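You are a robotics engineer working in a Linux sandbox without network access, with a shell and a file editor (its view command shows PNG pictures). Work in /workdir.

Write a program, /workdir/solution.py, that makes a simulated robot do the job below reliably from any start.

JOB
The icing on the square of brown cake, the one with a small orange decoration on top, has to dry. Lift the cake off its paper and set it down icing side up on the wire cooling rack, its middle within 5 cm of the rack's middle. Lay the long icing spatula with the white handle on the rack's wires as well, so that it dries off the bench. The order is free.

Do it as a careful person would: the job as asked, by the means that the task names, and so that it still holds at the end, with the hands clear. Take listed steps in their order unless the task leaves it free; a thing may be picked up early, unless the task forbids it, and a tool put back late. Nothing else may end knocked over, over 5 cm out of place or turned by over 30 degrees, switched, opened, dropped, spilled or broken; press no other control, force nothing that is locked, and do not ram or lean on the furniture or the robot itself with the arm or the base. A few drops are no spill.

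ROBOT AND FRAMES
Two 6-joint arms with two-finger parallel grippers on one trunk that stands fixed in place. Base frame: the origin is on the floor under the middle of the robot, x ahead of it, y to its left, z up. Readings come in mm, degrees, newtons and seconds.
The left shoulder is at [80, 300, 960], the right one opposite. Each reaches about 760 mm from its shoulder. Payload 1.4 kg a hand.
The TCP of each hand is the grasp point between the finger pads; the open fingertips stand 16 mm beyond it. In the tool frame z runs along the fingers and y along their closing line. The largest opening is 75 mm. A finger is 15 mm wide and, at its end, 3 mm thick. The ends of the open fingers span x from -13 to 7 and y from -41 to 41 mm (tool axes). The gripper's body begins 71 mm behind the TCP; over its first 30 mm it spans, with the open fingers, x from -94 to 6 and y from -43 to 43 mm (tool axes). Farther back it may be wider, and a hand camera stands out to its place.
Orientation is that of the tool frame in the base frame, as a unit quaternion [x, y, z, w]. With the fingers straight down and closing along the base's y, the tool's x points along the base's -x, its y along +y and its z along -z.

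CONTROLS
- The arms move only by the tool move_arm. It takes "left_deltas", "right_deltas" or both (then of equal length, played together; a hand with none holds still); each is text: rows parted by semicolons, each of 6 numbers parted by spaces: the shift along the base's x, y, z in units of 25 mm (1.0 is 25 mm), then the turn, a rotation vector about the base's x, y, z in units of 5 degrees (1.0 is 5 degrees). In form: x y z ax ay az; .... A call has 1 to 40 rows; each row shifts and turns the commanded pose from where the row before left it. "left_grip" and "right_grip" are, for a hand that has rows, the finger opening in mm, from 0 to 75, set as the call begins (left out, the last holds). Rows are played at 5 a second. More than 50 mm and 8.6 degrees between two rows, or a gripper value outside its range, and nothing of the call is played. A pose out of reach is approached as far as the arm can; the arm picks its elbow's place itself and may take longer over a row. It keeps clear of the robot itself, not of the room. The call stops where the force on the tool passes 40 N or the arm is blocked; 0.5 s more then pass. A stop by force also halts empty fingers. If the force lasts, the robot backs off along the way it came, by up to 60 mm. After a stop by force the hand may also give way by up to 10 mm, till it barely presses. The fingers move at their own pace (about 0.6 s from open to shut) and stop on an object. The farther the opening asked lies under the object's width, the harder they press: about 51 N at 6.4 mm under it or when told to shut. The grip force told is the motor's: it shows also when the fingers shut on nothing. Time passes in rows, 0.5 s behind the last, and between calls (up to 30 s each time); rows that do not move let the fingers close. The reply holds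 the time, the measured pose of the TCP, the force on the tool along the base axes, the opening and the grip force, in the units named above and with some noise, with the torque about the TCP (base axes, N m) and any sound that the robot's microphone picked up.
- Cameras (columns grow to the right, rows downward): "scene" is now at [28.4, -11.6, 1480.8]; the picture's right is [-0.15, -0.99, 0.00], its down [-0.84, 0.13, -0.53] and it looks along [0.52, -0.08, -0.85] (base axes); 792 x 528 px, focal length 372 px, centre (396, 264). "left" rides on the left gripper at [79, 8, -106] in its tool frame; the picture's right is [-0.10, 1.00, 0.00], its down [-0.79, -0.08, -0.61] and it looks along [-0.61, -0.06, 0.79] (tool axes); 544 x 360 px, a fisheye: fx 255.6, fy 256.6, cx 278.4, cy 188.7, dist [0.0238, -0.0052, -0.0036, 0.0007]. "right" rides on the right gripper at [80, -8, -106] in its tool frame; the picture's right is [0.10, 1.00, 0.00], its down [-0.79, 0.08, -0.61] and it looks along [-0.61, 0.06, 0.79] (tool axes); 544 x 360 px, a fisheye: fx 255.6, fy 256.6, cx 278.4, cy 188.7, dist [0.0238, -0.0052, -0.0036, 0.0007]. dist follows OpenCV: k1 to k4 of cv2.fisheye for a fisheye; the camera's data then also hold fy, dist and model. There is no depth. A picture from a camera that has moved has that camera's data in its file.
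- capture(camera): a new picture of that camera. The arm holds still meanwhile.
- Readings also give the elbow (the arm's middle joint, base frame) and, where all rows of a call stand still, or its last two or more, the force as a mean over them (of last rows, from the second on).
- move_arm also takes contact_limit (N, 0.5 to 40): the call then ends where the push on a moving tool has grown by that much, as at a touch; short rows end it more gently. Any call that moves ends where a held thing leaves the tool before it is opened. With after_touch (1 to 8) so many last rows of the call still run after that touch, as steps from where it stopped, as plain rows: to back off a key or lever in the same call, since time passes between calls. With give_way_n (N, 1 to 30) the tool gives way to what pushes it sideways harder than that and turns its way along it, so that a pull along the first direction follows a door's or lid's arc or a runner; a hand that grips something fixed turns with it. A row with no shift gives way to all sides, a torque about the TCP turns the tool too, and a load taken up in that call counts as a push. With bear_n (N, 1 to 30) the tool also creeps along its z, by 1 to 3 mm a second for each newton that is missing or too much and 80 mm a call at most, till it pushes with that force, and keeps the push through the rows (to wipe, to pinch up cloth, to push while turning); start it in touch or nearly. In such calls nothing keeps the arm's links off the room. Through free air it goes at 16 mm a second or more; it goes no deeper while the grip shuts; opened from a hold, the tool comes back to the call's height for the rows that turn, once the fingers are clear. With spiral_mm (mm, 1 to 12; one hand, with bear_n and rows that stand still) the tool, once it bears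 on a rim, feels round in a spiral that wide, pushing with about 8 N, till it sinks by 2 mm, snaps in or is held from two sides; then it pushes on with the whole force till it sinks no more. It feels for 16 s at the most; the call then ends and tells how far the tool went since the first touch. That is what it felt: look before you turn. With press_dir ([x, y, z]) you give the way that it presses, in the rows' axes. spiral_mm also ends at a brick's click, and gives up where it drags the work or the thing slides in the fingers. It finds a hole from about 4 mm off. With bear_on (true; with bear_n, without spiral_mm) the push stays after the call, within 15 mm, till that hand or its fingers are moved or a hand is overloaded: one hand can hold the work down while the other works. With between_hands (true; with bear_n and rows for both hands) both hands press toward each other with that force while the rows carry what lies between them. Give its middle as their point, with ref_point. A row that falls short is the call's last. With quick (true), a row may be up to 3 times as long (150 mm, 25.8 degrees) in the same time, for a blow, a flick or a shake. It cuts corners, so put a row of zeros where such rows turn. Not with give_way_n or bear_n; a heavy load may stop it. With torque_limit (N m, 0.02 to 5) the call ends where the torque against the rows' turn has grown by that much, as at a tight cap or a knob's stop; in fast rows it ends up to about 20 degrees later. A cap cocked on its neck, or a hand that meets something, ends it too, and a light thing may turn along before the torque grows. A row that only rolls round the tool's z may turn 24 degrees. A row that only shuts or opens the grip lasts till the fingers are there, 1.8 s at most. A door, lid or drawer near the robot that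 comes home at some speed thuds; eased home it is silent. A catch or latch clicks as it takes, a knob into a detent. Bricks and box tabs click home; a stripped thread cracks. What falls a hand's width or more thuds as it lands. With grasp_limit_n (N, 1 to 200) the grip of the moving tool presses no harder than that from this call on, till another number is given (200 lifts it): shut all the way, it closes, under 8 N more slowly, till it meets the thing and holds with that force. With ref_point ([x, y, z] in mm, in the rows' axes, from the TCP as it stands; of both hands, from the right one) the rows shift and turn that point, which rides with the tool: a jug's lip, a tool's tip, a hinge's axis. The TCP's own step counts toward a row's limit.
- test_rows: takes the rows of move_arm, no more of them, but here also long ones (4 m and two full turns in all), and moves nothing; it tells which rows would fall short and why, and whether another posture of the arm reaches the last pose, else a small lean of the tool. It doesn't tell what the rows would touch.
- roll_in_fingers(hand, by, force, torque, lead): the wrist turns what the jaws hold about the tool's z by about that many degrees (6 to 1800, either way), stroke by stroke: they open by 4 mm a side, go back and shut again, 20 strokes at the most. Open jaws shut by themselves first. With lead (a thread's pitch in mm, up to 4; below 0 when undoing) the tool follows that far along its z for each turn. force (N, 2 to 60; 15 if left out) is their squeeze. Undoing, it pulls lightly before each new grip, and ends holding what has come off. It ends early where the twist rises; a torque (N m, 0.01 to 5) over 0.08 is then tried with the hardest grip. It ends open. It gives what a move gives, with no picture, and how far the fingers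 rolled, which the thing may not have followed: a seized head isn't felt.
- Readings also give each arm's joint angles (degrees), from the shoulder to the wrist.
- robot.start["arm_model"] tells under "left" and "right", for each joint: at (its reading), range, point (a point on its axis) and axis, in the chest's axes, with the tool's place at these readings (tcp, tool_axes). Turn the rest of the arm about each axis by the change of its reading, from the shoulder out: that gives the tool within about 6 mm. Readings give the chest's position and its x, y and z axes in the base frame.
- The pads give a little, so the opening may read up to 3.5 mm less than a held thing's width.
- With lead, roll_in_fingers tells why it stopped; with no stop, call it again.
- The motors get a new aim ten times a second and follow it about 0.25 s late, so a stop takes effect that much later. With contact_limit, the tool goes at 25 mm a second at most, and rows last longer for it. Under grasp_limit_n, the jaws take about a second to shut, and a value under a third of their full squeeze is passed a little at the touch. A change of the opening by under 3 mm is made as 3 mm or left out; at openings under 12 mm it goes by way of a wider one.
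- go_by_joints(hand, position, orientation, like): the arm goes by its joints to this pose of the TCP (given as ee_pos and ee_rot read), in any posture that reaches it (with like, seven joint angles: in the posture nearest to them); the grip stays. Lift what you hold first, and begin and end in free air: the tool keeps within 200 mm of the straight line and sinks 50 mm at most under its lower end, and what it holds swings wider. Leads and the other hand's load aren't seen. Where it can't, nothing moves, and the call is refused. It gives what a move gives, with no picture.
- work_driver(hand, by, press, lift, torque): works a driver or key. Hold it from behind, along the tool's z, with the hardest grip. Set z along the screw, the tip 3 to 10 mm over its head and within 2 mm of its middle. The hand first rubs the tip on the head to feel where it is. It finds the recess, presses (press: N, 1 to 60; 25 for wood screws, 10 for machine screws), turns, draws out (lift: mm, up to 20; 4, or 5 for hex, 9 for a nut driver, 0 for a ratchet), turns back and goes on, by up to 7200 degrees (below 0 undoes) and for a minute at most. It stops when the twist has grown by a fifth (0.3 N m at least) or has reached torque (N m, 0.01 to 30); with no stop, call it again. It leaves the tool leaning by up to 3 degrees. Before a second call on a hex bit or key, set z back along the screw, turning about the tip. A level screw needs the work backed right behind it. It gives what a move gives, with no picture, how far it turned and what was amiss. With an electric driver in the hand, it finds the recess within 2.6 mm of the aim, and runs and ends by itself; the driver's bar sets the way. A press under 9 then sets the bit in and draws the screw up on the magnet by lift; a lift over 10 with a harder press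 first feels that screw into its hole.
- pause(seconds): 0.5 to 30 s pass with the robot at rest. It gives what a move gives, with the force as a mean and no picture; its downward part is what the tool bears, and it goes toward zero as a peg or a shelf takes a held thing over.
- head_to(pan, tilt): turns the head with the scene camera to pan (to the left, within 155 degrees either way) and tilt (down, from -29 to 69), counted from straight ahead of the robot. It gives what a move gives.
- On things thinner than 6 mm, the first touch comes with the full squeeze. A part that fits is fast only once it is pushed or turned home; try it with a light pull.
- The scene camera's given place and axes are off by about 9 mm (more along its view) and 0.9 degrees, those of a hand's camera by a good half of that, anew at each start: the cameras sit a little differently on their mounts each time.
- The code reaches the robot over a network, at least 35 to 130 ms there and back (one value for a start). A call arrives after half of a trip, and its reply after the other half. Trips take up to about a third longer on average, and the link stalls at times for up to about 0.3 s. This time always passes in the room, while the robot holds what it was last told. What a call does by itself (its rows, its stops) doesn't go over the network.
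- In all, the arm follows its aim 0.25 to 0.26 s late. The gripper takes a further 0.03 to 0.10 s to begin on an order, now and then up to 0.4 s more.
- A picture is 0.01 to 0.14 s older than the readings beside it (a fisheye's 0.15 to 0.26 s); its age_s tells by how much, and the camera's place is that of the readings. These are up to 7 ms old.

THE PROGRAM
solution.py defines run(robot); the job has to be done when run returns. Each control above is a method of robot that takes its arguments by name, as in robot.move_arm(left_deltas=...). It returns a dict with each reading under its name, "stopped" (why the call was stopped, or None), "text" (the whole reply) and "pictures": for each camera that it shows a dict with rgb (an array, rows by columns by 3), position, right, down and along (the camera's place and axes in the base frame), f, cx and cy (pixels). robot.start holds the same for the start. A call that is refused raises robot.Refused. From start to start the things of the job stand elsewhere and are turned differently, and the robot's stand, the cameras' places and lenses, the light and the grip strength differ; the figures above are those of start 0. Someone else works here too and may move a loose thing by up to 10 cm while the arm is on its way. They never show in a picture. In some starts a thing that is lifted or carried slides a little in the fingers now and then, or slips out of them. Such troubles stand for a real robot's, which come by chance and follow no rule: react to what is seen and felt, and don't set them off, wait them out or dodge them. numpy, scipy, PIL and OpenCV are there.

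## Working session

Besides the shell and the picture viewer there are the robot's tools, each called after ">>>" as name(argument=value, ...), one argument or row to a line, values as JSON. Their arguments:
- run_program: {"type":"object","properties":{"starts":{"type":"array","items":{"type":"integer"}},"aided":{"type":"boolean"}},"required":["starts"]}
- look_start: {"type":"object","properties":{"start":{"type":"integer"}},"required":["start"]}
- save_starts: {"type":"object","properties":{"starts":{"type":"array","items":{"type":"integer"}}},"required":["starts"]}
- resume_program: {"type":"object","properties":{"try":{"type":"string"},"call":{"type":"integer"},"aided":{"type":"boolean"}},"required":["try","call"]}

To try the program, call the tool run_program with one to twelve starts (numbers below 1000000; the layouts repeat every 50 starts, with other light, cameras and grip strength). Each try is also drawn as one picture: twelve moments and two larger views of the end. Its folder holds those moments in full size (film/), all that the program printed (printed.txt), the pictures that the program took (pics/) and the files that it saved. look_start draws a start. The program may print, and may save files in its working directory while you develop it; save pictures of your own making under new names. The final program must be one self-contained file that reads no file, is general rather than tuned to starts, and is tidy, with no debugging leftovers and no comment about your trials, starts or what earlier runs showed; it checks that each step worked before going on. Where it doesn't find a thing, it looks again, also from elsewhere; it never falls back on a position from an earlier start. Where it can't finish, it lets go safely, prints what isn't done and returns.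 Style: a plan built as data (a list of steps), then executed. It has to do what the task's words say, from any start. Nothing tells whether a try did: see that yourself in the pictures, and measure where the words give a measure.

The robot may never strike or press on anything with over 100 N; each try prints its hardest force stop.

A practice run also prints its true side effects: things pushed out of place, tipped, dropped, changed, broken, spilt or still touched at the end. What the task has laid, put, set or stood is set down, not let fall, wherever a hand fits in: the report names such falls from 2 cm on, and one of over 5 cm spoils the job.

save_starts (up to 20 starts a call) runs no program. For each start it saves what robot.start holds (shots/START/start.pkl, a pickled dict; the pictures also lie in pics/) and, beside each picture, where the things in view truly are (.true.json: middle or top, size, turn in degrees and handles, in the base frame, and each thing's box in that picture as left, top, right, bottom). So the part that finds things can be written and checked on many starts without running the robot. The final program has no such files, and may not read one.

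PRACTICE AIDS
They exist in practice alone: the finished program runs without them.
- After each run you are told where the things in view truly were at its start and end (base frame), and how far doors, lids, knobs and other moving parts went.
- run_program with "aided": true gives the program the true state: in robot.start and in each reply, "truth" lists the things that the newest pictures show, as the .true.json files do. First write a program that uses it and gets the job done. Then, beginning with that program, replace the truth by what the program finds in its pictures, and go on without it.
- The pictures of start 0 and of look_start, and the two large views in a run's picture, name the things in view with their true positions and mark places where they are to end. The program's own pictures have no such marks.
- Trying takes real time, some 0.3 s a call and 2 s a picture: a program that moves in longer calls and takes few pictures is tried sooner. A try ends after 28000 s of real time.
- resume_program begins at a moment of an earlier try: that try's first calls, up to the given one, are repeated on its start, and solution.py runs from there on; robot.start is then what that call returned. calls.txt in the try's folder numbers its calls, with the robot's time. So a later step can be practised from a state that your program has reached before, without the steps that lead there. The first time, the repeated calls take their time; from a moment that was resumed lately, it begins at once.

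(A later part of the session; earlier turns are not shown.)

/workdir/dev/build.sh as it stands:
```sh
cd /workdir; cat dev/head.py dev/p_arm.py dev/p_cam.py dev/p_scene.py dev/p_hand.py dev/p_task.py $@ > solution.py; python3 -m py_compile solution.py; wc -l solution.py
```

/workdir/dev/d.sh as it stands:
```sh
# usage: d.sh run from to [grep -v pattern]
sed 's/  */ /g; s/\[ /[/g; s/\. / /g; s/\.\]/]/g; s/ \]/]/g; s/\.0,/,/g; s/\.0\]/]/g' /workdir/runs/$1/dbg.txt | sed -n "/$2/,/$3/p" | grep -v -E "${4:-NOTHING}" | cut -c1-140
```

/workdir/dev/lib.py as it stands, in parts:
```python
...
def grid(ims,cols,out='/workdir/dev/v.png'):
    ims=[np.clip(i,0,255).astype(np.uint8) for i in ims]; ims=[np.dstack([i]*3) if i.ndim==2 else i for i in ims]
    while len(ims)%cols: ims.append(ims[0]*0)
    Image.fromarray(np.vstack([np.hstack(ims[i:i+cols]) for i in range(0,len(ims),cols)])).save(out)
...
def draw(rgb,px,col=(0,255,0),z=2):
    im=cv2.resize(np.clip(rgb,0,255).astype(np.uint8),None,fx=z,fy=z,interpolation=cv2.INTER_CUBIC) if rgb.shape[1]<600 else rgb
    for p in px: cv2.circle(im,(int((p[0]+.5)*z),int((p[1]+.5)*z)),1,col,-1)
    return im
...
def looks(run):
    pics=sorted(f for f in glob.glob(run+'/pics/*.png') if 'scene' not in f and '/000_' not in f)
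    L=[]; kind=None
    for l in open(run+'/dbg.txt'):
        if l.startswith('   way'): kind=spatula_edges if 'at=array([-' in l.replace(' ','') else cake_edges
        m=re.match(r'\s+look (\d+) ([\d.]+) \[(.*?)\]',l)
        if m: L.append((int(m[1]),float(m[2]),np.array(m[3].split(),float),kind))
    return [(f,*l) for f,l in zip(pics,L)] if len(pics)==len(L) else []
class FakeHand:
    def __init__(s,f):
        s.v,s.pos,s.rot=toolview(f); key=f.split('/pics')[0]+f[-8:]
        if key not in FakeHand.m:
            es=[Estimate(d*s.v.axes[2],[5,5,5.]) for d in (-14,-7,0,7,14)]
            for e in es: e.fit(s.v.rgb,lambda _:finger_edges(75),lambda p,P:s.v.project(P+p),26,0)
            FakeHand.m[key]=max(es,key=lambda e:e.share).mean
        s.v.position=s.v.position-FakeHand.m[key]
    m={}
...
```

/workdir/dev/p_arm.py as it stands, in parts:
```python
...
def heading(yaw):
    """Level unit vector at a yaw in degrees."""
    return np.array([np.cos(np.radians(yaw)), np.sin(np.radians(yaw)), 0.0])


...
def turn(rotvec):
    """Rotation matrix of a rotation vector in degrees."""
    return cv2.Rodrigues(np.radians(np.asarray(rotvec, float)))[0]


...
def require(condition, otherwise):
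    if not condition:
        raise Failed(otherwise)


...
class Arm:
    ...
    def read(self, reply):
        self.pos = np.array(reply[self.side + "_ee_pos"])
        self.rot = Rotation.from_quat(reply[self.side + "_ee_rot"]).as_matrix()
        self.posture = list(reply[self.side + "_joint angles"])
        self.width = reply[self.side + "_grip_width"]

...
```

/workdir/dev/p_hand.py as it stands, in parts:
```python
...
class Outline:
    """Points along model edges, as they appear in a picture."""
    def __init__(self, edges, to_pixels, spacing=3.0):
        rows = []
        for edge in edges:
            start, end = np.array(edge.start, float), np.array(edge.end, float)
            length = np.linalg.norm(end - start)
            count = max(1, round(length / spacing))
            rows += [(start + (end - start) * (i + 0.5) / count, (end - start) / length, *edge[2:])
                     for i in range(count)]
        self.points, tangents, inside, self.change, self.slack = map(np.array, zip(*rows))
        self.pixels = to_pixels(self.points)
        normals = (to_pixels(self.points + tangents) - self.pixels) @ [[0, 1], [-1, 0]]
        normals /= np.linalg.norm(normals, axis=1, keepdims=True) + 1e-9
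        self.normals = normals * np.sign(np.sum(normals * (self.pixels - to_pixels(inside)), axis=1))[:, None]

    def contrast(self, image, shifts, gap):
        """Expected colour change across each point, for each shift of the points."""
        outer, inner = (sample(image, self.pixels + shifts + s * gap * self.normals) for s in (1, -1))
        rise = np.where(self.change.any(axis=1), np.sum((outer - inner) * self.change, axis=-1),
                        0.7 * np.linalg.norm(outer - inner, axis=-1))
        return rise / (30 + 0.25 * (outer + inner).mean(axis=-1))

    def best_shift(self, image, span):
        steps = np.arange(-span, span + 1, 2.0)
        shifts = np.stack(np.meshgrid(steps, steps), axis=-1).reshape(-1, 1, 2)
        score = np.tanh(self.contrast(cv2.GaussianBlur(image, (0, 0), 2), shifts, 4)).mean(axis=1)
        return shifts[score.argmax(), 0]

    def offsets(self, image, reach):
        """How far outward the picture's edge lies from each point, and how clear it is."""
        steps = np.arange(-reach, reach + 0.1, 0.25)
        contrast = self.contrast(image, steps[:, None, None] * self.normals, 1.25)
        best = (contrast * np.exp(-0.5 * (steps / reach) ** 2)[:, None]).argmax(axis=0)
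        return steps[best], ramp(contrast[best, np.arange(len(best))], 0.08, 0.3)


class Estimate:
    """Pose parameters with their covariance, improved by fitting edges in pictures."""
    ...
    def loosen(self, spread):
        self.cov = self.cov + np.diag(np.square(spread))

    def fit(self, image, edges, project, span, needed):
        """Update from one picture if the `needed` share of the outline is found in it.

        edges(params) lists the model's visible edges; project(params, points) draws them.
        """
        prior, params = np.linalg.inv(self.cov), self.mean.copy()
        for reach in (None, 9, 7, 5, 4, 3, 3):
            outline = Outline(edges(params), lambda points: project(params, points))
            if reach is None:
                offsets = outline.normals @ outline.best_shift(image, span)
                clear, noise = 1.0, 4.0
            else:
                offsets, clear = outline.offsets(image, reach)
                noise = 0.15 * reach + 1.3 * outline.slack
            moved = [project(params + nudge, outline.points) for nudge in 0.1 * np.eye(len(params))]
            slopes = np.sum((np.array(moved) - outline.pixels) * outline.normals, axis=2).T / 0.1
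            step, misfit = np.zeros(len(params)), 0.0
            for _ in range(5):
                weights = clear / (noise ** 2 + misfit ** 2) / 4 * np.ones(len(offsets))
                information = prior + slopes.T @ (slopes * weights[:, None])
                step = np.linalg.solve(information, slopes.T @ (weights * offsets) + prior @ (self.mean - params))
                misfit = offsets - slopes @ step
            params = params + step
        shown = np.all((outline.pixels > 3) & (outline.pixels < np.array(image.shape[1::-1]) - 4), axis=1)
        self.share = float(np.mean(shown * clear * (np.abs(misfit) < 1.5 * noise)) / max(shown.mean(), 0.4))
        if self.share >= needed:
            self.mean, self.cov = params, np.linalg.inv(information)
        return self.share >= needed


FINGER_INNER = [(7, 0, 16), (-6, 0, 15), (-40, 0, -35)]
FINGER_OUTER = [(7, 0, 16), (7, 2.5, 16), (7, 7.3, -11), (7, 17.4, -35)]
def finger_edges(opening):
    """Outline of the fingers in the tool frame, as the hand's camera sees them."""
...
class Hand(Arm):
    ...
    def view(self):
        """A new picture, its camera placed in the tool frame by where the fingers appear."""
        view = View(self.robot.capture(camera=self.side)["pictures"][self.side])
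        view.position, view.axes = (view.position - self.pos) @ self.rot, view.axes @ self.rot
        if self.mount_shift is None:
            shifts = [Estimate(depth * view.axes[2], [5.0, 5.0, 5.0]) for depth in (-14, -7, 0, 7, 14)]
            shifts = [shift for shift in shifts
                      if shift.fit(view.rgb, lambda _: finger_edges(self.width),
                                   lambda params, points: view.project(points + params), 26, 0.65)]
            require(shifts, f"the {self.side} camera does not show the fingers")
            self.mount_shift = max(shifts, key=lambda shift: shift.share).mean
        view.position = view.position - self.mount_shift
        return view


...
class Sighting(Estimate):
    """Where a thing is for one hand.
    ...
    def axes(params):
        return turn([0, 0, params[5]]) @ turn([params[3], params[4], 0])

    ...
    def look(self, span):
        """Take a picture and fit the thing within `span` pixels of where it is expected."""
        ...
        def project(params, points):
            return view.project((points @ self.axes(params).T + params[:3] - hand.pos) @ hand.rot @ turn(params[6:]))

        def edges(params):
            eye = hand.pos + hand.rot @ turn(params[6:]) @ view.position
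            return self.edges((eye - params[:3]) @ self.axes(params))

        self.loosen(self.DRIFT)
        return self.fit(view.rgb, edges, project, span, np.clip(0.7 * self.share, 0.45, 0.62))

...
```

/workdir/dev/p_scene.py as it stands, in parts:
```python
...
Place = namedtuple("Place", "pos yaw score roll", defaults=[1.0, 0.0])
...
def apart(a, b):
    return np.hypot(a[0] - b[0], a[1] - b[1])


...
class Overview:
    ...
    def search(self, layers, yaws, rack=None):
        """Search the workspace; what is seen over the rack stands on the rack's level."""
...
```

```bash
cd /workdir; sh dev/d.sh 016_start8 ^SURVEY NONE "mv|look|grip" | cut -c1-120 | head -48
```

```text
SURVEY call 0 
 rack [606 38.5 918] 110 s0.86
 cake [762 392 900] 11 s0.97
 spat [538 -300 900] -21 s0.94
CHOOSE_HAND call 8 {'cake': [773, 403, 925], 'tula': [552, -288, 915]}
 way left Grip(at=array([0., 0., 25]), yaw=0, pitch=56, back=10) ['[606 38.5 918] -26 s1.00']
MEASURE call 8 
 cake [762 392 900] 11 s0.97
 learn [762 392 900] [775.6 402 900] [-0.8 -1.4 -1.1 -0.3 0.2 -0.1]
 rack [614 42.5 918] 110 s0.84
 cake [607 209.5 918] 110 s0.52
 spat [543.5 -297.5 900] -21 s0.94
CHOOSE_WAY call 17 {'cake': [773, 403, 925], 'tula': [552, -288, 915]}
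 way left Grip(at=array([0 , 0 , 34.3]), yaw=0, pitch=60, back=18) ['[614 42.5 918] -25 s1.00']
DRAW_NEAR call 17 
TAKE call 38 {'cake': [754, 400, 925], 'tula': [552, -288, 915]}
LIFT call 40 {'cake': [755, 397, 925], 'tula': [552, -288, 915]}
CARRY call 41 {'cake': [741, 394, 959], 'tula': [552, -288, 915]}
CHECK_RACK call 42 {'cake': [614, 39, 961], 'tula': [552, -288, 915]}
 rack [605 9.5 918] 110 s0.59
SET_DOWN call 44 {'cake': [604, 3, 965], 'tula': [552, -288, 915]}
LET_GO call 49 {'cake': [610, 0, 943], 'tula': [552, -288, 915]}
SURVEY call 53 {'cake': [610, 0, 943], 'tula': [552, -288, 915]}
 rack [606 9.5 918] 110 s0.81
 cake [600.8 -3.9 918] 148 s0.98
 spat [543.5 -297.5 900] -21 s0.94
CHOOSE_HAND call 57 {'cake': [610, 0, 943], 'tula': [552, -288, 915]}
 way right Grip(at=array([-54., 0., 23]), yaw=0, pitch=51, back=0.0) ['[688.3 -79.1 918] 410 s1.00', '[665.3 -59.8 918] 
MEASURE call 57 
 spat [544.5 -293 900] -18 s0.79
 learn [544.5 -293 900] [548.8 -287.4 900] [-1.9 -2 4.1 -0.4 0.3 -0]
 rack [607.5 13.5 918] 110 s0.82
 cake [604.7 -1.4 918] 147 s0.98
 spat [542.5 -294.5 900] -22 s0.63
CHOOSE_WAY call 66 {'cake': [610, 0, 943], 'tula': [552, -288, 915]}
 way right Grip(at=array([-54., 0., 23]), yaw=0, pitch=51, back=0.0) ['[689.8 -75.1 918] 410 s1.00', '[666.8 -55.8 918] 
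REACH_ROUND call 66 
TAKE call 69 {'cake': [610, 0, 943], 'tula': [552, -288, 915]}
LIFT call 71 {'cake': [610, 0, 943], 'tula': [552, -290, 915]}
CARRY call 72 {'cake': [610, 0, 943], 'tula': [553, -288, 961]}
SET_DOWN call 74 {'cake': [610, 0, 943], 'tula': [670, -54, 954]}
LET_GO call 78 {'cake': [610, 0, 943], 'tula': [676, -51, 933]}
SURVEY call 82 {'cake': [610, 0, 943], 'tula': [676, -51, 933]}
 rack [607.5 13.5 918] 110 s0.78
 cake [606.2 -2.3 918] 146 s0.99
 spat [673.6 -57.5 918] 49 s0.86
```

```bash
cd /workdir; sh dev/d.sh 016_start12 "way right" NONE "rack|cake \[|spat|CHOOSE|SURVEY|MEASURE|learn" | sed "s/'cake': \[[0-9, -]*\], //" | awk '/^REACH_ROUND/{p=1} p{print} /^GIVE_UP|^SET_DOWN/{p=0}' | cut -c1-130;  sh dev/d.sh 016_start11 "way right" NONE "rack|cake \[|spat|CHOOSE|SURVEY|MEASURE|learn" | sed "s/'cake': \[[0-9, -]*\], //" | awk '/^REACH_ROUND/{p=1} p{print} /^GIVE_UP|^SET_DOWN/{p=0}' | cut -c1-130; grep -h "way right" runs/016_start1[12]/dbg.txt | cut -c1-80
```

```text
REACH_ROUND call 54 
 mv 55 r [645.6 -389.8 946.5] err [-0.9 1.2 -5.6] [0.1 0.6 0.2] el 63.2 w 75.0 0.11
 mv 56 r [645.9 -390.3 948.8] err [-0.3 1.2 -1.6] [0.1 0.5 0.2] el 61.9 w 75.0 0.16
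 look 57 0.84 [699.6 -386.7 899.8 0 -0 3.6 -0.3 2.4 -0.3] rel [-54 1 47.5] [703, -386, 915]
 mv 58 r [645.7 -390.1 922.7] err [-0.3 -0.5 2] [-0 -0.1 0] el 67.3 w 55.0 0.16
TAKE call 58 {'tula': [703, -386, 915]}
 grip (0,) 27.4
LIFT call 60 {'tula': [703, -386, 915]}
 STOP stopped in row 7 (right hand): the held thing left the tool; the commanded pose is now the measured one
FAILED
GIVE_UP call 61 {'tula': [705, -388, 915]}
REACH_ROUND call 80 
 mv 81 r [646.9 -388.2 947] err [-1.4 -0.1 -4.5] [0.3 0.7 0] el 62.4 w 75.0 0.22
 mv 82 r [647.4 -388.1 948.7] err [0.3 1.4 -1.6] [0.1 -0 0.1] el 61.9 w 75.0 0.17
 look 83 0.83 [701.3 -387.1 900.2 0 -0.1 1.7 0 2.3 0.7] rel [-53.5 2 47] [705, -388, 915]
 mv 84 r [647.3 -388.7 923.1] err [-0.5 -0.1 0.1] [-0.1 -0.1 -0.2] el 67.4 w 56.6 0.17
TAKE call 84 {'tula': [705, -388, 915]}
 grip (0,) 27.4
LIFT call 86 {'tula': [705, -388, 915]}
 STOP stopped in row 10 (right hand): the held thing left the tool; the commanded pose is now the measured one
FAILED
GIVE_UP call 87 {'tula': [709, -395, 915]}
REACH_ROUND call 107 
 mv 108 r [650.5 -391.6 946.5] err [-2.4 -1.4 -4.7] [0 1.1 -0.1] el 60.9 w 75.0 0.28
 mv 109 r [651.5 -391 948.4] err [1.3 0.7 0.8] [0 -0.3 0.1] el 60.3 w 75.0 0.26
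 look 110 0.86 [705 -392.2 900 0 -0.1 -0.9 -0.6 2.2 -0.2] rel [-52.2 1.1 49.2] [709, -395, 915]
 mv 111 r [651 -391.3 923] err [-1.3 -1.2 0.6] [0.1 0 -0.2] el 65.9 w 55.0 0.24
TAKE call 111 {'tula': [709, -395, 915]}
 grip (0,) 27.1
LIFT call 113 {'tula': [709, -393, 915]}
 mv 114 r [651 -391.3 968] err [-0.1 0.4 0] [0.2 0.2 -0] el 55.6 w 27.1 0.24
CARRY call 114 {'tula': [710, -393, 960]}
 mv 115 r [461.5 -117.4 967.7] err [0.7 2.5 0.9] [0.7 0 0.2] el 75.6 w 26.9 0.24
 mv 116 r [486 -100.2 967.7] err [0.8 0.7 0.3] [0.6 -0 -0.3] el 63.3 w 26.9 0.20
SET_DOWN call 116 {'tula': [521, -150, 964]}
REACH_ROUND call 60 
 mv 61 r [629.7 -277.7 950.5] err [-0.2 -0 1.8] [0.1 -0.3 -0.2] el 42.3 w 75.0 0.20
 look 62 0.94 [676.7 -305.4 901.6 0 -0.1 -31.1 0.9 3.1 -0] rel [-54.7 -0.6 50.8] [679, -306, 915]
 mv 63 r [630.4 -277.5 924.5] err [-0.9 -0.3 -3] [0 0.2 0.2] el 51.5 w 55.0 0.21
TAKE call 63 {'tula': [679, -306, 915]}
 grip (0,) 27.3
LIFT call 65 {'tula': [679, -307, 915]}
 mv 66 r [630.4 -277.5 969.5] err [0.2 -0.1 1.4] [0.3 0 -0] el 32.1 w 25.1 0.21
CARRY call 66 {'tula': [680, -307, 944]}
 STOP stopped in row 10 (right hand): the held thing left the tool; the commanded pose is now the measured one
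FAILED
GIVE_UP call 67 {'tula': [645, -309, 915]}
REACH_ROUND call 88 
 mv 89 r [603.3 -296 955.2] err [-0.5 0.5 -3.4] [0.3 0.4 0.1] el 68.9 w 75.0 0.18
 look 90 0.63 [655.5 -313.6 903.9 0.1 -0.1 -23.4 1.6 6 1] rel [-55.5 -4.3 48] [645, -309, 915]
 mv 91 r [606 -292.1 926.8] err [-0.7 0.5 -0.6] [0.2 0.2 0.2] el 73.7 w 55.0 0.19
TAKE call 91 {'tula': [645, -309, 915]}
 grip (0,) 25.5
LIFT call 93 {'tula': [646, -308, 915]}
 mv 94 r [606 -292.1 971.8] err [2.2 -0.3 2.5] [0.1 -0.5 -0.1] el 63.7 w 25.5 0.19
CARRY call 94 {'tula': [648, -308, 965]}
 mv 95 r [562.3 -157.9 971.9] err [-0.2 0.7 -3.3] [0.1 0.4 -0.1] el 77.2 w 25.5 0.18
 STOP stopped in row 4 (right hand): the held thing left the tool; the commanded pose is now the measured one
FAILED
GIVE_UP call 96 {'tula': [594, -95, 932]}
   way right Grip(at=array([-54.,   0.,  23.]), yaw=0, pitch=44, back=0.0) ['[ 6
   way right Grip(at=array([-54.,   0.,  23.]), yaw=0, pitch=35, back=0.0) ['[ 6
   way right Grip(at=array([-54.,   0.,  23.]), yaw=0, pitch=35, back=0.0) ['[ 6
   way right Grip(at=array([-54.,   0.,  23.]), yaw=0, pitch=35, back=0.0) ['[ 6
   way right Grip(at=array([-54.,   0.,  23.]), yaw=0, pitch=35, back=0.0) ['[ 4
   way right Grip(at=array([-54.,   0.,  23.]), yaw=0, pitch=44, back=0.0) ['[ 4
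   way right Grip(at=array([-54.,   0.,  23.]), yaw=0, pitch=35, back=0.0) ['[ 4
   way right Grip(at=array([-54.,   0.,  23.]), yaw=0, pitch=44, back=0.0) ['[ 4
   way right Grip(at=array([-54.,   0.,  23.]), yaw=0, pitch=35, back=0.0) ['[ 4
   way right Grip(at=array([-54.,   0.,  23.]), yaw=0, pitch=44, back=0.0) ['[ 4
```

```bash
cd /workdir; sh dev/d.sh 016_start8 ^DRAW_NEAR ^LET_GO | cut -c1-120 | head -36; ls runs/016_start8/film; sed -n 46,58p runs/016_start8/calls.txt
```

```text
DRAW_NEAR call 17 
 mv 18 l [715.6 390.3 922.3] err [0 2.1 0] [-0 0.1 0] el 54.7 w 74.9 0.33
 look 19 0.92 [777.4 401.5 886.8 -0 -0.2 10.9 0.8 -3.2 0.9] rel [-62.3 2.7 35.7] [773, 403, 925]
 mv 20 l [717.4 390 921.9] err [-0.1 -0.4 0.9] [0.1 -0.1 -0.2] el 54.5 w 74.9 0.32
 look 21 0.89 [778.3 398.6 886.5 -0 -0.2 11 0.7 -3.2 1] rel [-61.5 2.8 36.6] [773, 403, 925]
 mv 22 l [718.3 387 921.5] err [-0.3 -0.3 -0.9] [-0.1 0.3 -0.3] el 53.8 w 74.9 0.34
 look 23 0.91 [778.6 398.6 886.6 -0 -0.2 11 0.7 -3.2 1.1] rel [-61.7 -0.1 34.2] [773, 403, 925]
 mv 24 l [733.4 389.8 920.8] err [0.2 0.7 1.3] [0.2 0 0.1] el 43.2 w 74.9 0.34
 look 25 0.89 [779.6 399.6 887.2 -0 -0.2 11.1 0.7 -3.1 1] rel [-46.7 -0.1 35.1] [773, 403, 925]
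 mv 26 l [745.1 392.9 921.4] err [-1.1 0.5 -2.4] [-0.2 0.3 0.1] el 31.6 w 74.9 0.31
 look 27 0.81 [782.6 401.6 888.7 -0 -0.2 11.1 0.6 -3.2 0.9] rel [-39.3 -0.7 30.5] [773, 403, 925]
 grip (40,) 54.2
 mv 31 l [715.5 387.8 924] err [0.5 -0.9 -5.1] [0.1 0.3 -0.2] el 54.9 w 50.6 0.29
 grip (75,) 74.6
 look 34 0.78 [758.8 392.6 887 -0 -0 12.4 0.5 -3.2 0.8] rel [-43.6 3.3 31.7] [753, 400, 925]
 mv 35 l [741.2 388.7 921.3] err [-0 -1.2 0.7] [0.3 -0 -0.1] el 35.1 w 74.6 0.23
 look 36 0.76 [761.7 392.2 887.8 0 -0 11.5 0.6 -3.4 0.6] rel [-21 -0.5 34.2] [754, 400, 925]
 mv 37 l [743.1 388.4 922.1] err [-0.1 1.4 0.4] [0.2 -0 0.4] el 31.6 w 74.6 0.22
 look 38 0.78 [763.7 393.7 888.3 0 0 11.4 0.6 -3.4 0.5] rel [-21.1 0.3 34.2] [754, 400, 925]
TAKE call 38 {'cake': [754, 400, 925], 'tula': [552, -288, 915]}
 grip (40,) 51.8
LIFT call 40 {'cake': [755, 397, 925], 'tula': [552, -288, 915]}
 mv 41 l [729.4 386.8 967.6] err [-0.4 -1.3 -6] [0 0.5 -0.2] el 31.6 w 48.5 0.21
CARRY call 41 {'cake': [741, 394, 959], 'tula': [552, -288, 915]}
 mv 42 l [597.7 50.1 967.6] err [-1.6 2 -6.5] [0.2 0.8 -0.3] el 79.9 w 43.9 0.31
CHECK_RACK call 42 {'cake': [614, 39, 961], 'tula': [552, -288, 915]}
 rack [605 9.5 918] 110 s0.59
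 mv 44 l [589.1 18 967.6] err [-1.7 0.2 -3.3] [0.1 0.6 0.1] el 77.3 w 43.9 0.29
SET_DOWN call 44 {'cake': [604, 3, 965], 'tula': [552, -288, 915]}
 mv 45 l [589.1 18 940.6] err [0.5 0 1.6] [-0.1 -0.2 0.1] el 80.8 w 43.9 0.29
 mv 46 l [589.1 18 936.6] err [1.9 -1.1 4.3] [-0.2 -0.8 -0.1] el 81.4 w 43.9 0.29
 mv 47 l [589.1 18 932.6] err [3.2 -1.3 7.2] [-0.6 -1.2 0.1] el 82.0 w 43.9 0.29
 mv 48 l [589.1 18 928.6] err [3.5 -2.1 10] [-0.9 -1.4 -0.2] el 82.3 w 43.9 0.29
 mv 49 l [589.1 18 924.6] err [4.1 -2.8 13.4] [-1.1 -2 -0.1] el 82.9 w 43.9 0.29
LET_GO call 49 {'cake': [610, 0, 943], 'tula': [552, -288, 915]}
00_0s.png
01_10s.png
02_17s.png
03_27s.png
04_51s.png
05_65s.png
06_77s.png
07_86s.png
08_96s.png
09_108s.png
10_130s.png
11_135s.png
46 69.8 s move_arm
47 71.2 s move_arm
48 72.5 s move_arm
49 74.1 s move_arm
50 75.0 s move_arm
51 76.6 s move_arm
52 77.4 s move_arm
53 80.1 s move_arm
54 81.5 s move_arm
55 85.7 s move_arm
56 86.4 s go_by_joints
57 86.5 s capture
58 91.7 s move_arm
```

```bash
cd /workdir; ls runs/016_start8/pics | grep scene.png | tr '\n' ' '; python3 - <<'E'
from PIL import Image
import glob
fs=['runs/016_start8/film/04_51s.png','runs/016_start8/film/05_65s.png']+sorted(glob.glob('runs/016_start8/pics/*scene.png'))[4:6]
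W=Image.new('RGB',(1320,720))
for i,f in enumerate(fs):
    a=Image.open(f).convert('RGB'); print(a.size); W.paste(a.crop((170,170,500,350)).resize((660,360),Image.LANCZOS),(660*(i%2),360*(i//2)))
W.save('dev/v.png')
E
```

```text
000_scene.png 010_scene.png 015_scene.png 020_scene.png 052_scene.png 069_scene.png 074_scene.png 079_scene.png 104_scene.png (640, 400)
(640, 400)
(792, 528)
(792, 528)
```

View /workdir/dev/v.png

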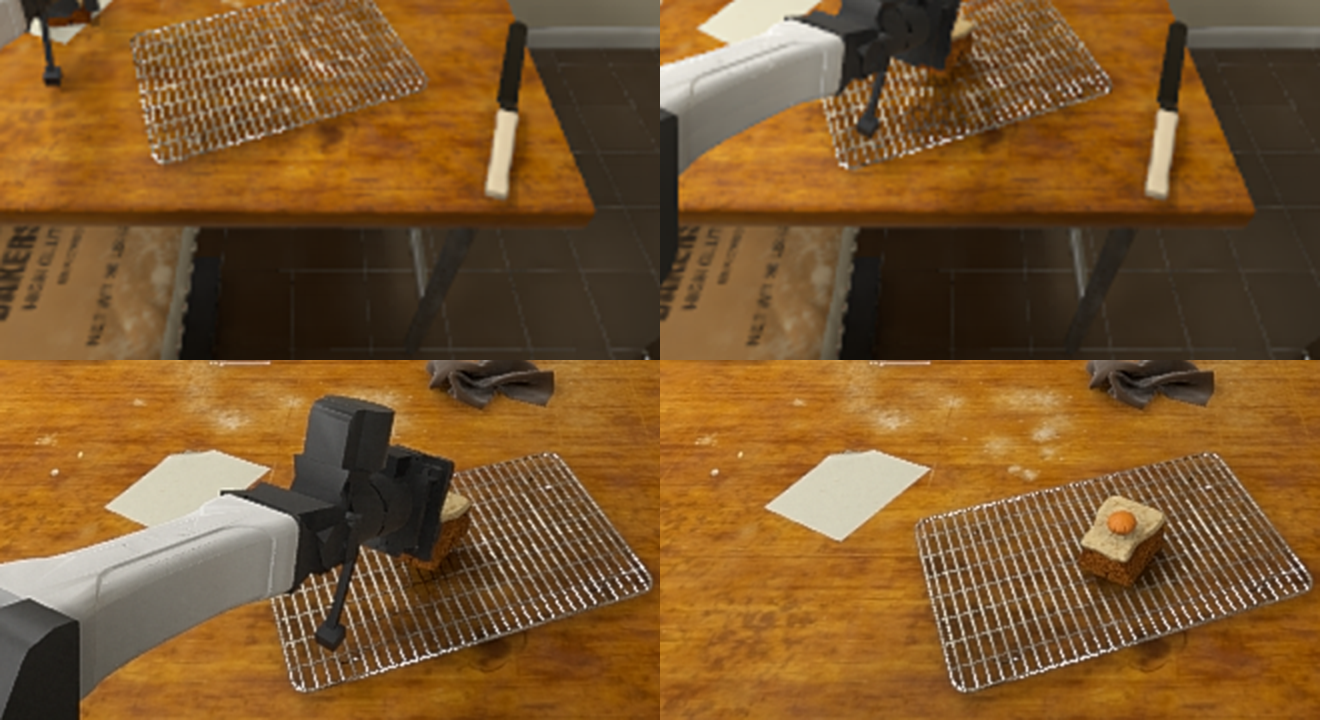

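```bash
cd /workdir; cat > dev/st.py <<'E'
import sys,glob,re
for r in sorted(glob.glob(f'runs/{sys.argv[1]}_*'),key=lambda r:int(r.split('start')[1])):
    o=''; sec=''; cake=False; way=''; rel=''
    for l in open(r+'/dbg.txt'):
        l=re.sub(r' +',' ',l).replace('[ ','[')
        if l[0]!=' ':
            sec=l.split()[0]; m=re.search(r"'cake': \[(\d+)\S* (-?\d+)\S* (\d+)",l)
            if cake and sec=='DRAW_NEAR': o+=' |'+way
            if cake and sec=='TAKE': o+=f' rel{rel}'+(f' x{m[1]}' if m else '')
            if cake and m and sec in('CARRY','CHECK_RACK'): o+=f' z{m[3]}'
            if sec=='FAILED': o+=' F'
        if l.startswith(' way'): cake='[-' not in l.split('yaw')[0]; way='p'+re.search(r'pitch=(\d+)',l)[1]
        if l.startswith(' look'): rel=[round(float(v)) for v in re.search(r'rel \[(.*?)\]',l)[1].split()]
        if cake and l.startswith(' grip (4'): o+=f" g{float(l.split()[-1]):.0f}"
        if cake and l.startswith(' mv'):
            w=float(l.split(' w ')[1].split()[0])
            if w<72 and sec in('DRAW_NEAR','LIFT','CARRY'): o+=f" w{w:.0f}({float(re.search(r'err .(.*?)]',l)[1].split()[2]):.0f})"
    print(r.split('start')[1],o)
E
python3 dev/st.py 016; python3 dev/st.py 015
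```

```text
1  |p56 g58 w58(-3) rel[-10, -1, 28] x752 g54 w54(8) w54(-4) z957 w54(3) z965
2  |p58 g60 w60(-3) rel[-15, -2, 31] x756 g57 w57(-10) w57(-0) z967 w57(-5) z960 F
3  |p56 g60 w60(-3) rel[-9, -1, 28] x761 g58 w58(1) z964 w58(-5) z958
4  |p56 g64 w60(-5) rel[-10, 0, 28] x761 g58 w58(4) z967 w58(-3) z961
7  |p45 rel[-7, 0, 24] x723 g61 w56(-1) z972 w56(-0) z973
8  |p60 g54 w51(-5) rel[-21, 0, 34] x754 g52 w48(-6) z959 w44(-6) z961
9  |p56 g63 w60(-1) rel[-11, -1, 28] x758 g60 w57(-10) w57(3) z970 w57(-4) z959
10  |p56 g60 w60(-4) rel[-9, 0, 29] x760 g58 w58(5) z968 w58(-0) z962
11  |p58 g60 w60(-4) rel[-13, -1, 32] x753 g60 w53(-11) w53(-10) z958 w53(-2) z962 F F
12  |p56 rel[-15, 0, 26] x773 g58 w58(-4) z961 w58(-0) z965 F F
13  |p58 g61 w57(-5) rel[-14, 1, 32] x746 g58 w58(-4) z960 w58(0) z965
15  |p60 g61 w57(-4) rel[-16, -1, 37] x754 g55 w52(-10) w52(-3) z965 w52(1) z966 |p45 F F |p58 g56 w53(-7) rel[14, 0, 32] x619 g53 w53(-8) w53(0) z971 w53(1) z969 |p45 rel[6, -3, 25] x617 g55 w55(-1) z965 w55(1) z968
6  |p60 rel[-17, 1, 36] x773 g55 w52(-6) z957 w52(3) z966 F F F F
8  |p60 g54 w49(-8) g58 w54(-5) g58 w53(-5) F F F F F
15  |p60 g61 w57(-0) rel[-19, -1, 37] x762 g55 w52(-2) z961 w48(1) z963 F |p56 rel[7, 2, 24] x629 g55 w55(-2) z967 w55(-1) z966
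24  |p56 g60 w60(-2) g60 w60(-1) g63 w63(-2) rel[-14, -1, 27] x770 g60 w57(-6) z965 w57(-1) z971
27  |p56 g60 w60(-2) rel[-9, -2, 28] x752 g58 w58(-2) z962 w58(1) z964
34  |p60 rel[-18, 0, 37] x773 g55 w49(2) z964 w49(-3) z954
```

```bash
cd /workdir; sh dev/d.sh 016_start15 ^LET_GO NONE "mv|rack|spat|grip|SURVEY|LET_GO|CARRY|LIFT|SET_DOWN|CHECK" | sed "s/, 'tula.*//" | cut -c1-125 | head -34; python3 - <<'E'
exec(open('/workdir/dev/lib.py').read())
import os; os.chdir('/workdir')
ims=[]
L=[l for l in looks('runs/016_start15') if 'right' in l[0] and l[4] is cake_edges]
for f,n,sh,mean,kind in [L[i] for i in (0,2,3,-1)]:
    h=FakeHand(f); A=Sighting.axes(mean)
    pr=lambda P: h.v.project((P@A.T+mean[:3]-h.pos)@h.rot@turn(mean[6:]))
    eye=h.pos+h.rot@turn(mean[6:])@h.v.position
    ims.append(draw(h.v.rgb,Outline(kind((eye-mean[:3])@A),pr).pixels)[::-1,::-1][160:560,240:840]); print(n,sh)
grid(ims,2)
E
```

```text
 cake [613.9 -124.2 918] 157 s1.00
CHOOSE_HAND call 54 {'cake': [624, -125, 942]
 way right Grip(at=array([0., 0., 24]), yaw=180, pitch=45, back=6) ['[655.5 -165.5 918] -167 s1.00']
MEASURE call 54 
 look 57 0.93 [617.2 -132.2 909.5 0 0 158.4 0.2 -2 0.3] rel [277.5 -13.7 84.5] [624, -125, 942]
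 cake [613.9 -124.2 918] 158 s1.00
 look 60 0.88 [610.8 -128.5 912.6 -0 0 159.2 0.4 -2.2 -0] rel [157.6 0.7 79.3] [624, -125, 942]
 look 62 0.85 [608.7 -127 913.7 -0 0 159.8 0.4 -2.3 0.2] rel [95.8 1.3 58] [624, -125, 942]
 learn [613.9 -124.2 918] [608.7 -127 918] [3.5 -0.1 -1.7 -0.1 -0.7 -0.3]
 cake [570 544 900] 84 s0.59
CHOOSE_WAY call 63 {'cake': [624, -125, 942]
 way right Grip(at=array([0., 0., 24]), yaw=180, pitch=45, back=6) ['[651.5 -167.5 918] -167 s1.00']
DRAW_NEAR call 63 
 look 65 0.88 [610.2 -128.1 915.2 0 0.1 159.8 0.4 -2.4 0.2] rel [63.7 0.3 24.9] [624, -125, 942]
 look 67 0.81 [610.2 -128.3 915.8 -0 0.1 159.8 0.6 -2.5 0.2] rel [46.5 0.7 24.5] [624, -125, 942]
 look 69 0.47 [610.2 -128.3 915.8 -0 0.1 159.8 0.6 -2.5 0.2] rel [6 -1.3 24.6] [635, -139, 942]
FAILED
GIVE_UP call 69 {'cake': [635, -139, 942]
 cake [621.6 -137.4 918] 134 s1.03
CHOOSE_HAND call 78 {'cake': [635, -138, 942]
 way right Grip(at=array([-54., 0., 23]), yaw=0, pitch=35, back=0.0) ['[634.6 -273.2 918] 351 s1.00', '[639.3 -243.5 918] 351
MEASURE call 78 
 look 81 1.00 [565.4 -399.8 896.3 0 0 -3.2 0.4 -0.3 0.2] rel [-80.2 0.2 138.5] [570, -402, 915]
 look 84 0.97 [566.3 -398.4 895.8 0 -0 -2.9 0.1 -0.2 0.2] rel [-57 -1.8 92.5] [570, -402, 915]
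 look 86 0.90 [566.6 -399.6 895.3 0 -0 -2.9 0.3 -0.1 -0] rel [-55.1 1.1 68.6] [570, -402, 915]
 learn [556.5 -398.5 900] [566.6 -399.6 900] [3.8 -0.7 1.3 -0.2 -0.7 0.2]
 cake [625.5 -137.4 918] 135 s1.03
CHOOSE_WAY call 87 {'cake': [635, -138, 942]
 way right Grip(at=array([-54., 0., 23]), yaw=0, pitch=35, back=0.0) ['[639.6 -273.2 918] 351 s1.00', '[644.3 -243.5 918] 351
REACH_ROUND call 87 
 look 89 0.96 [567.5 -402.7 894.6 0 -0 -2.8 0.6 0.1 -0.7] rel [-56 2.5 48.2] [570, -402, 915]
TAKE call 90 {'cake': [635, -138, 942]
 cake [625.5 -137.4 918] 134 s1.03
CHOOSE_HAND call 107 {'cake': [635, -138, 942]
57 0.93
62 0.85
65 0.88
186 0.65
```

View /workdir/dev/v.png

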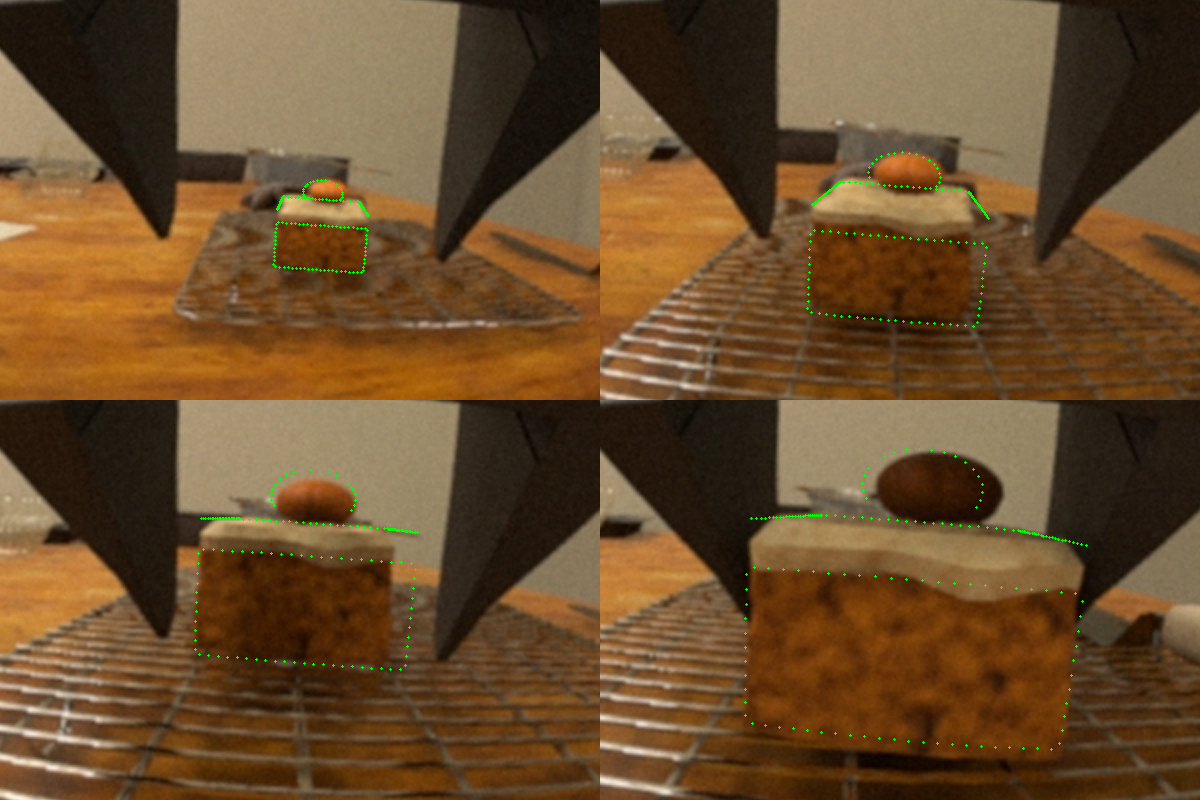

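```bash
cd /workdir; python3 - <<'E'
p='dev/p_hand.py'; s=open(p).read()
s=s.replace('''        for edge in edges:
            start, end''','''        for number, edge in enumerate(edges):
            start, end''')
s=s.replace("(end - start) / length, *edge[2:])","(end - start) / length, number, *edge[2:])")
s=s.replace('''        self.points, tangents, inside, self.change, self.slack = map(np.array, zip(*rows))
''','''        self.points, tangents, numbers, inside, self.change, self.slack = map(np.array, zip(*rows))
        order = np.arange(len(rows))
        neighbours = (numbers == numbers[:, None]) & (np.abs(order - order[:, None]) <= 2)
        self.smooth = neighbours / neighbours.sum(axis=0)
''')
s=s.replace("self.normals, 1.25)\n","self.normals, 1.25) @ self.smooth\n")
s=s.replace('''    def best_shift(self, image, span):
        steps = np.arange(-span, span + 1, 2.0)
        shifts = np.stack(np.meshgrid(steps, steps), axis=-1).reshape(-1, 1, 2)
        score = np.tanh(self.contrast(cv2.GaussianBlur(image, (0, 0), 2), shifts, 4)).mean(axis=1)
        return shifts[score.argmax(), 0]
''','''    def score(self, image, shifts=0.0, gap=2.0):
        return np.tanh(2 * self.contrast(image, shifts, gap) @ self.smooth).mean(axis=-1)

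    def best_shift(self, image, span):
        steps = np.arange(-span, span + 1, 2.0)
        shifts = np.stack(np.meshgrid(steps, steps), axis=-1).reshape(-1, 1, 2)
        return shifts[self.score(cv2.GaussianBlur(image, (0, 0), 2), shifts, 4.0).argmax(), 0]
''')
old=s[s.index("    def fit(self, image"):s.index("        for reach in (None")]
new='''    def fit(self, image, edges, project, span, depths, needed):
        """Update from one picture if the `needed` share of the outline is found in it.

        edges(params) lists the model's visible edges; project(params, points) draws them.
        The search covers `span` pixels, and starts from each of the shifts in `depths`.
        """
        starts = [self.mean + np.pad(depth, (0, len(self.mean) - 3)) for depth in depths]
        fits = [self.refine(start, image, edges, project, span) for start in starts]
        _, self.share, mean, cov = max(fits, key=lambda fit: fit[0])
        if self.share >= needed:
            self.mean, self.cov = mean, cov
        return self.share >= needed

    def refine(self, params, image, edges, project, span):
        """Return the score, share found, parameters and covariance of the fit nearest to `params`."""
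        prior = np.linalg.inv(self.cov)
'''
s=s.replace(old,new)
old=s[s.index("        self.share = float(np.mean(shown"):s.index("FINGER_INNER")]
new='''        share = np.mean(shown * clear * (np.abs(misfit) < 1.5 * noise)) / max(shown.mean(), 0.4)
        return outline.score(image), share, params, np.linalg.inv(information)


'''
s=s.replace(old,new)
s=s.replace("clear, noise = 1.0, 4.0","clear, noise = 1.0, 1.0")
old=s[s.index("            shifts = [Estimate(depth"):s.index("        view.position = view.position - self.mount_shift")]
new='''            shift = Estimate(np.zeros(3), [5.0, 5.0, 5.0])
            require(shift.fit(view.rgb, lambda _: finger_edges(self.width), lambda by, points: view.project(points + by),
                              26, np.outer([-14, -7, 0, 7, 14], view.axes[2]), 0.65),
                    f"the {self.side} camera does not show the fingers")
            self.mount_shift = shift.mean
'''
s=s.replace(old,new)
s=s.replace('''        def edges(params):
            eye = hand.pos + hand.rot @ turn(params[6:]) @ view.position
            return self.edges((eye - params[:3]) @ self.axes(params))

        self.loosen(self.DRIFT)
        return self.fit(view.rgb, edges, project, span, np.clip''','''        def sight(params):
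            return params[:3] - hand.pos - hand.rot @ turn(params[6:]) @ view.position

        def edges(params):
            return self.edges(-sight(params) @ self.axes(params))

        self.loosen(self.DRIFT)
        depths = np.outer([-0.06, 0.0, 0.06], sight(self.mean))
        return self.fit(view.rgb, edges, project, span, depths, np.clip''')
open(p,'w').write(s)
p='dev/lib.py'; s=open(p).read()
old=s[s.index("            es=[Estimate"):s.index("        s.v.position=s.v.position-")]
s=s.replace(old,"""            e=Estimate(np.zeros(3),[5,5,5.]); e.fit(s.v.rgb,lambda _:finger_edges(75),lambda p,P:s.v.project(P+p),26,np.outer([-14,-7,0,7,14],s.v.axes[2]),0)
            FakeHand.m[key]=e.mean
            if e.share<.85: print('fingers',f,e.share)
""")
s+='''
def overlay(h,mean,kind):
    A=Sighting.axes(mean); pr=lambda P: h.v.project((P@A.T+mean[:3]-h.pos)@h.rot@turn(mean[6:]))
    eye=h.pos+h.rot@turn(mean[6:])@h.v.position
    return draw(h.v.rgb,Outline(kind((eye-mean[:3])@A),pr).pixels)[::-1,::-1]
'''
open(p,'w').write(s)
E
cat > dev/t29.py <<'E'
exec(open('dev/lib.py').read())
# replay the sequences of looks
rng=np.random.default_rng(0); res={}; ims=[]; T=[]
for r in sorted(glob.glob('runs/01[456]_*')):
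    prev=-9
    for f,n,sh,mean,kind in looks(r):
        h=FakeHand(f); first=n-prev>8; prev=n; span=60 if first else 16
        if first: s=Sighting(h,kind,Place(mean[:3]+rng.normal(size=3)*[12,12,7],mean[5]+rng.normal()*2))
        s.hand=h; onrack='15' in r[-2:] and 'right' in f and kind is cake_edges
        key=(kind.__name__,first,onrack); R=res.setdefault(key,[[],[],[]])
        if not first:
            c=copy(s); c.mean=s.mean+np.r_[rng.uniform(40,100)*heading(rng.uniform(0,360)),0,0,0,0,0,0]; c.look(span)
            if apart(c.mean,mean)>15: R[1].append(c.share)
        t=time.time(); ok=s.look(span); T.append(time.time()-t); R[0].append(s.share); d=(s.mean-mean)[:3]@s.axes(mean); R[2].append(abs(d))
        if not ok or (not first and (abs(d)>[6,2.5,4]).any()): print(r[5:],n,kind.__name__[:4],round(s.share,2),d)
        if r.endswith('016_start15') and n in(57,62,65,67): ims.append(overlay(h,s.mean,kind)[200:520,290:790])
for k,(a,b,c) in res.items(): print(k,'true',np.percentile(a,[0,5,50]),'false',b and np.percentile(b,[50,90,97,100]),len(a),np.mean(c,0))
print(np.percentile(T,[50,100])); grid(ims,2)
E
python3 dev/t29.py
```

```text
014_start15 36 cake 0.61 [12.12  0.82 -1.  ]
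014_start15 86 cake 0.64 [ 0.59 -2.57  3.65]
014_start15 103 cake 0.66 [ 3.39 -2.65  2.45]
014_start15 105 cake 0.58 [ 3.44 -3.05  1.6 ]
014_start15 107 cake 0.61 [ 4.28 -3.12  3.  ]
014_start27 31 cake 0.63 [18.54 -5.82  2.4 ]
014_start27 33 cake 0.59 [18.36 -6.1   2.49]
fingers runs/014_start27/pics/066_right.png 0.8124160766601562
014_start8 37 cake 0.66 [13.77  1.59 -0.98]
014_start8 39 cake 0.56 [ 8.21  3.71 -0.4 ]
014_start8 46 cake 0.61 [13.97  5.49 -0.9 ]
014_start8 48 cake 0.71 [11.38  2.82 -0.88]
014_start8 54 cake 0.61 [14.13  3.78 -1.07]
014_start8 56 cake 0.67 [10.35  4.83 -0.73]
015_start27 35 cake 0.59 [18.26 -4.36  2.43]
015_start27 37 cake 0.61 [17.36 -5.58  2.51]
fingers runs/015_start27/pics/071_right.png 0.8075289130210876
015_start8 32 cake 0.64 [11.54  2.05 -1.26]
015_start8 40 cake 0.61 [ 6.9   1.12 -0.42]
015_start8 65 cake 0.79 [ 1.79  4.77 -0.93]
015_start8 83 cake 0.61 [10.16  3.04 -3.86]
015_start8 99 cake 0.9 [ 6.43  0.01 -5.24]
015_start8 101 cake 0.81 [ 6.08  5.24 -2.89]
015_start8 119 cake 0.74 [12.51  2.84 -3.16]
016_start1 35 cake 0.64 [17.2  -4.72  4.39]
016_start1 37 cake 0.65 [16.47 -4.94  4.45]
016_start1 39 cake 0.59 [16.21 -4.76  4.55]
016_start10 38 cake 0.56 [14.01  0.52  0.27]
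016_start11 29 cake 0.64 [18.54 -4.2   3.25]
016_start11 31 cake 0.62 [17.54 -4.53  3.53]
016_start13 31 cake 0.62 [28.41 -4.56 -0.34]
016_start13 33 cake 0.6 [25.65 -7.93  3.94]
016_start13 35 cake 0.6 [24.64 -9.5   3.87]
016_start15 31 cake 0.65 [17.17 -3.36  2.04]
016_start15 33 cake 0.66 [16.89 -4.08  2.34]
016_start15 60 cake 0.92 [ 0.84 -0.17 -4.02]
016_start15 67 cake 0.77 [-0.79 -6.67  0.22]
016_start15 69 cake 0.59 [ -3.67 -10.13   0.37]
016_start15 113 cake 0.75 [  2.03  -1.19 -10.45]
016_start15 115 cake 0.81 [ 2.81 -0.77 -6.14]
016_start15 145 cake 0.56 [-23.41  -1.47   3.54]
016_start15 147 cake 0.61 [-23.31  -0.89   3.42]
016_start15 149 cake 0.62 [-22.16   1.23   3.36]
016_start15 175 cake 0.87 [-1.51 -1.55 -4.79]
016_start2 31 cake 0.62 [15.2  -3.92  4.11]
016_start3 30 cake 0.47 [12.52 -0.43 -0.86]
016_start4 14 cake 0.98 [ 0.03 -2.64 -0.71]
016_start4 29 cake 0.56 [12.36 -3.08  1.79]
016_start8 34 cake 0.7 [23.35  2.06  4.83]
016_start8 36 cake 0.66 [19.7   3.28  4.8 ]
016_start8 38 cake 0.66 [17.95  4.08  4.49]
016_start9 32 cake 0.46 [15.72 -0.55 -1.3 ]
('cake_edges', True, False) true [0.89 0.92 1.  ] false [] 29 [2.55 2.95 3.37]
('cake_edges', False, False) true [0.46 0.6  0.92] false [0.36 0.53 0.61 0.69] 218 [3.35 1.08 1.11]
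('cake_edges', True, True) true [0.83 0.84 0.86] false [] 8 [2.26 1.55 4.09]
('cake_edges', False, True) true [0.55 0.57 0.7 ] false [0.37 0.56 0.68 0.77] 26 [1.22 1.53 1.28]
('spatula_edges', True, False) true [0.83 0.92 1.  ] false [] 31 [3.21 1.93 1.35]
('spatula_edges', False, False) true [0.56 0.71 0.94] false [0.11 0.58 0.68 0.78] 77 [0.53 0.5  0.39]
[0.07 0.33]
```

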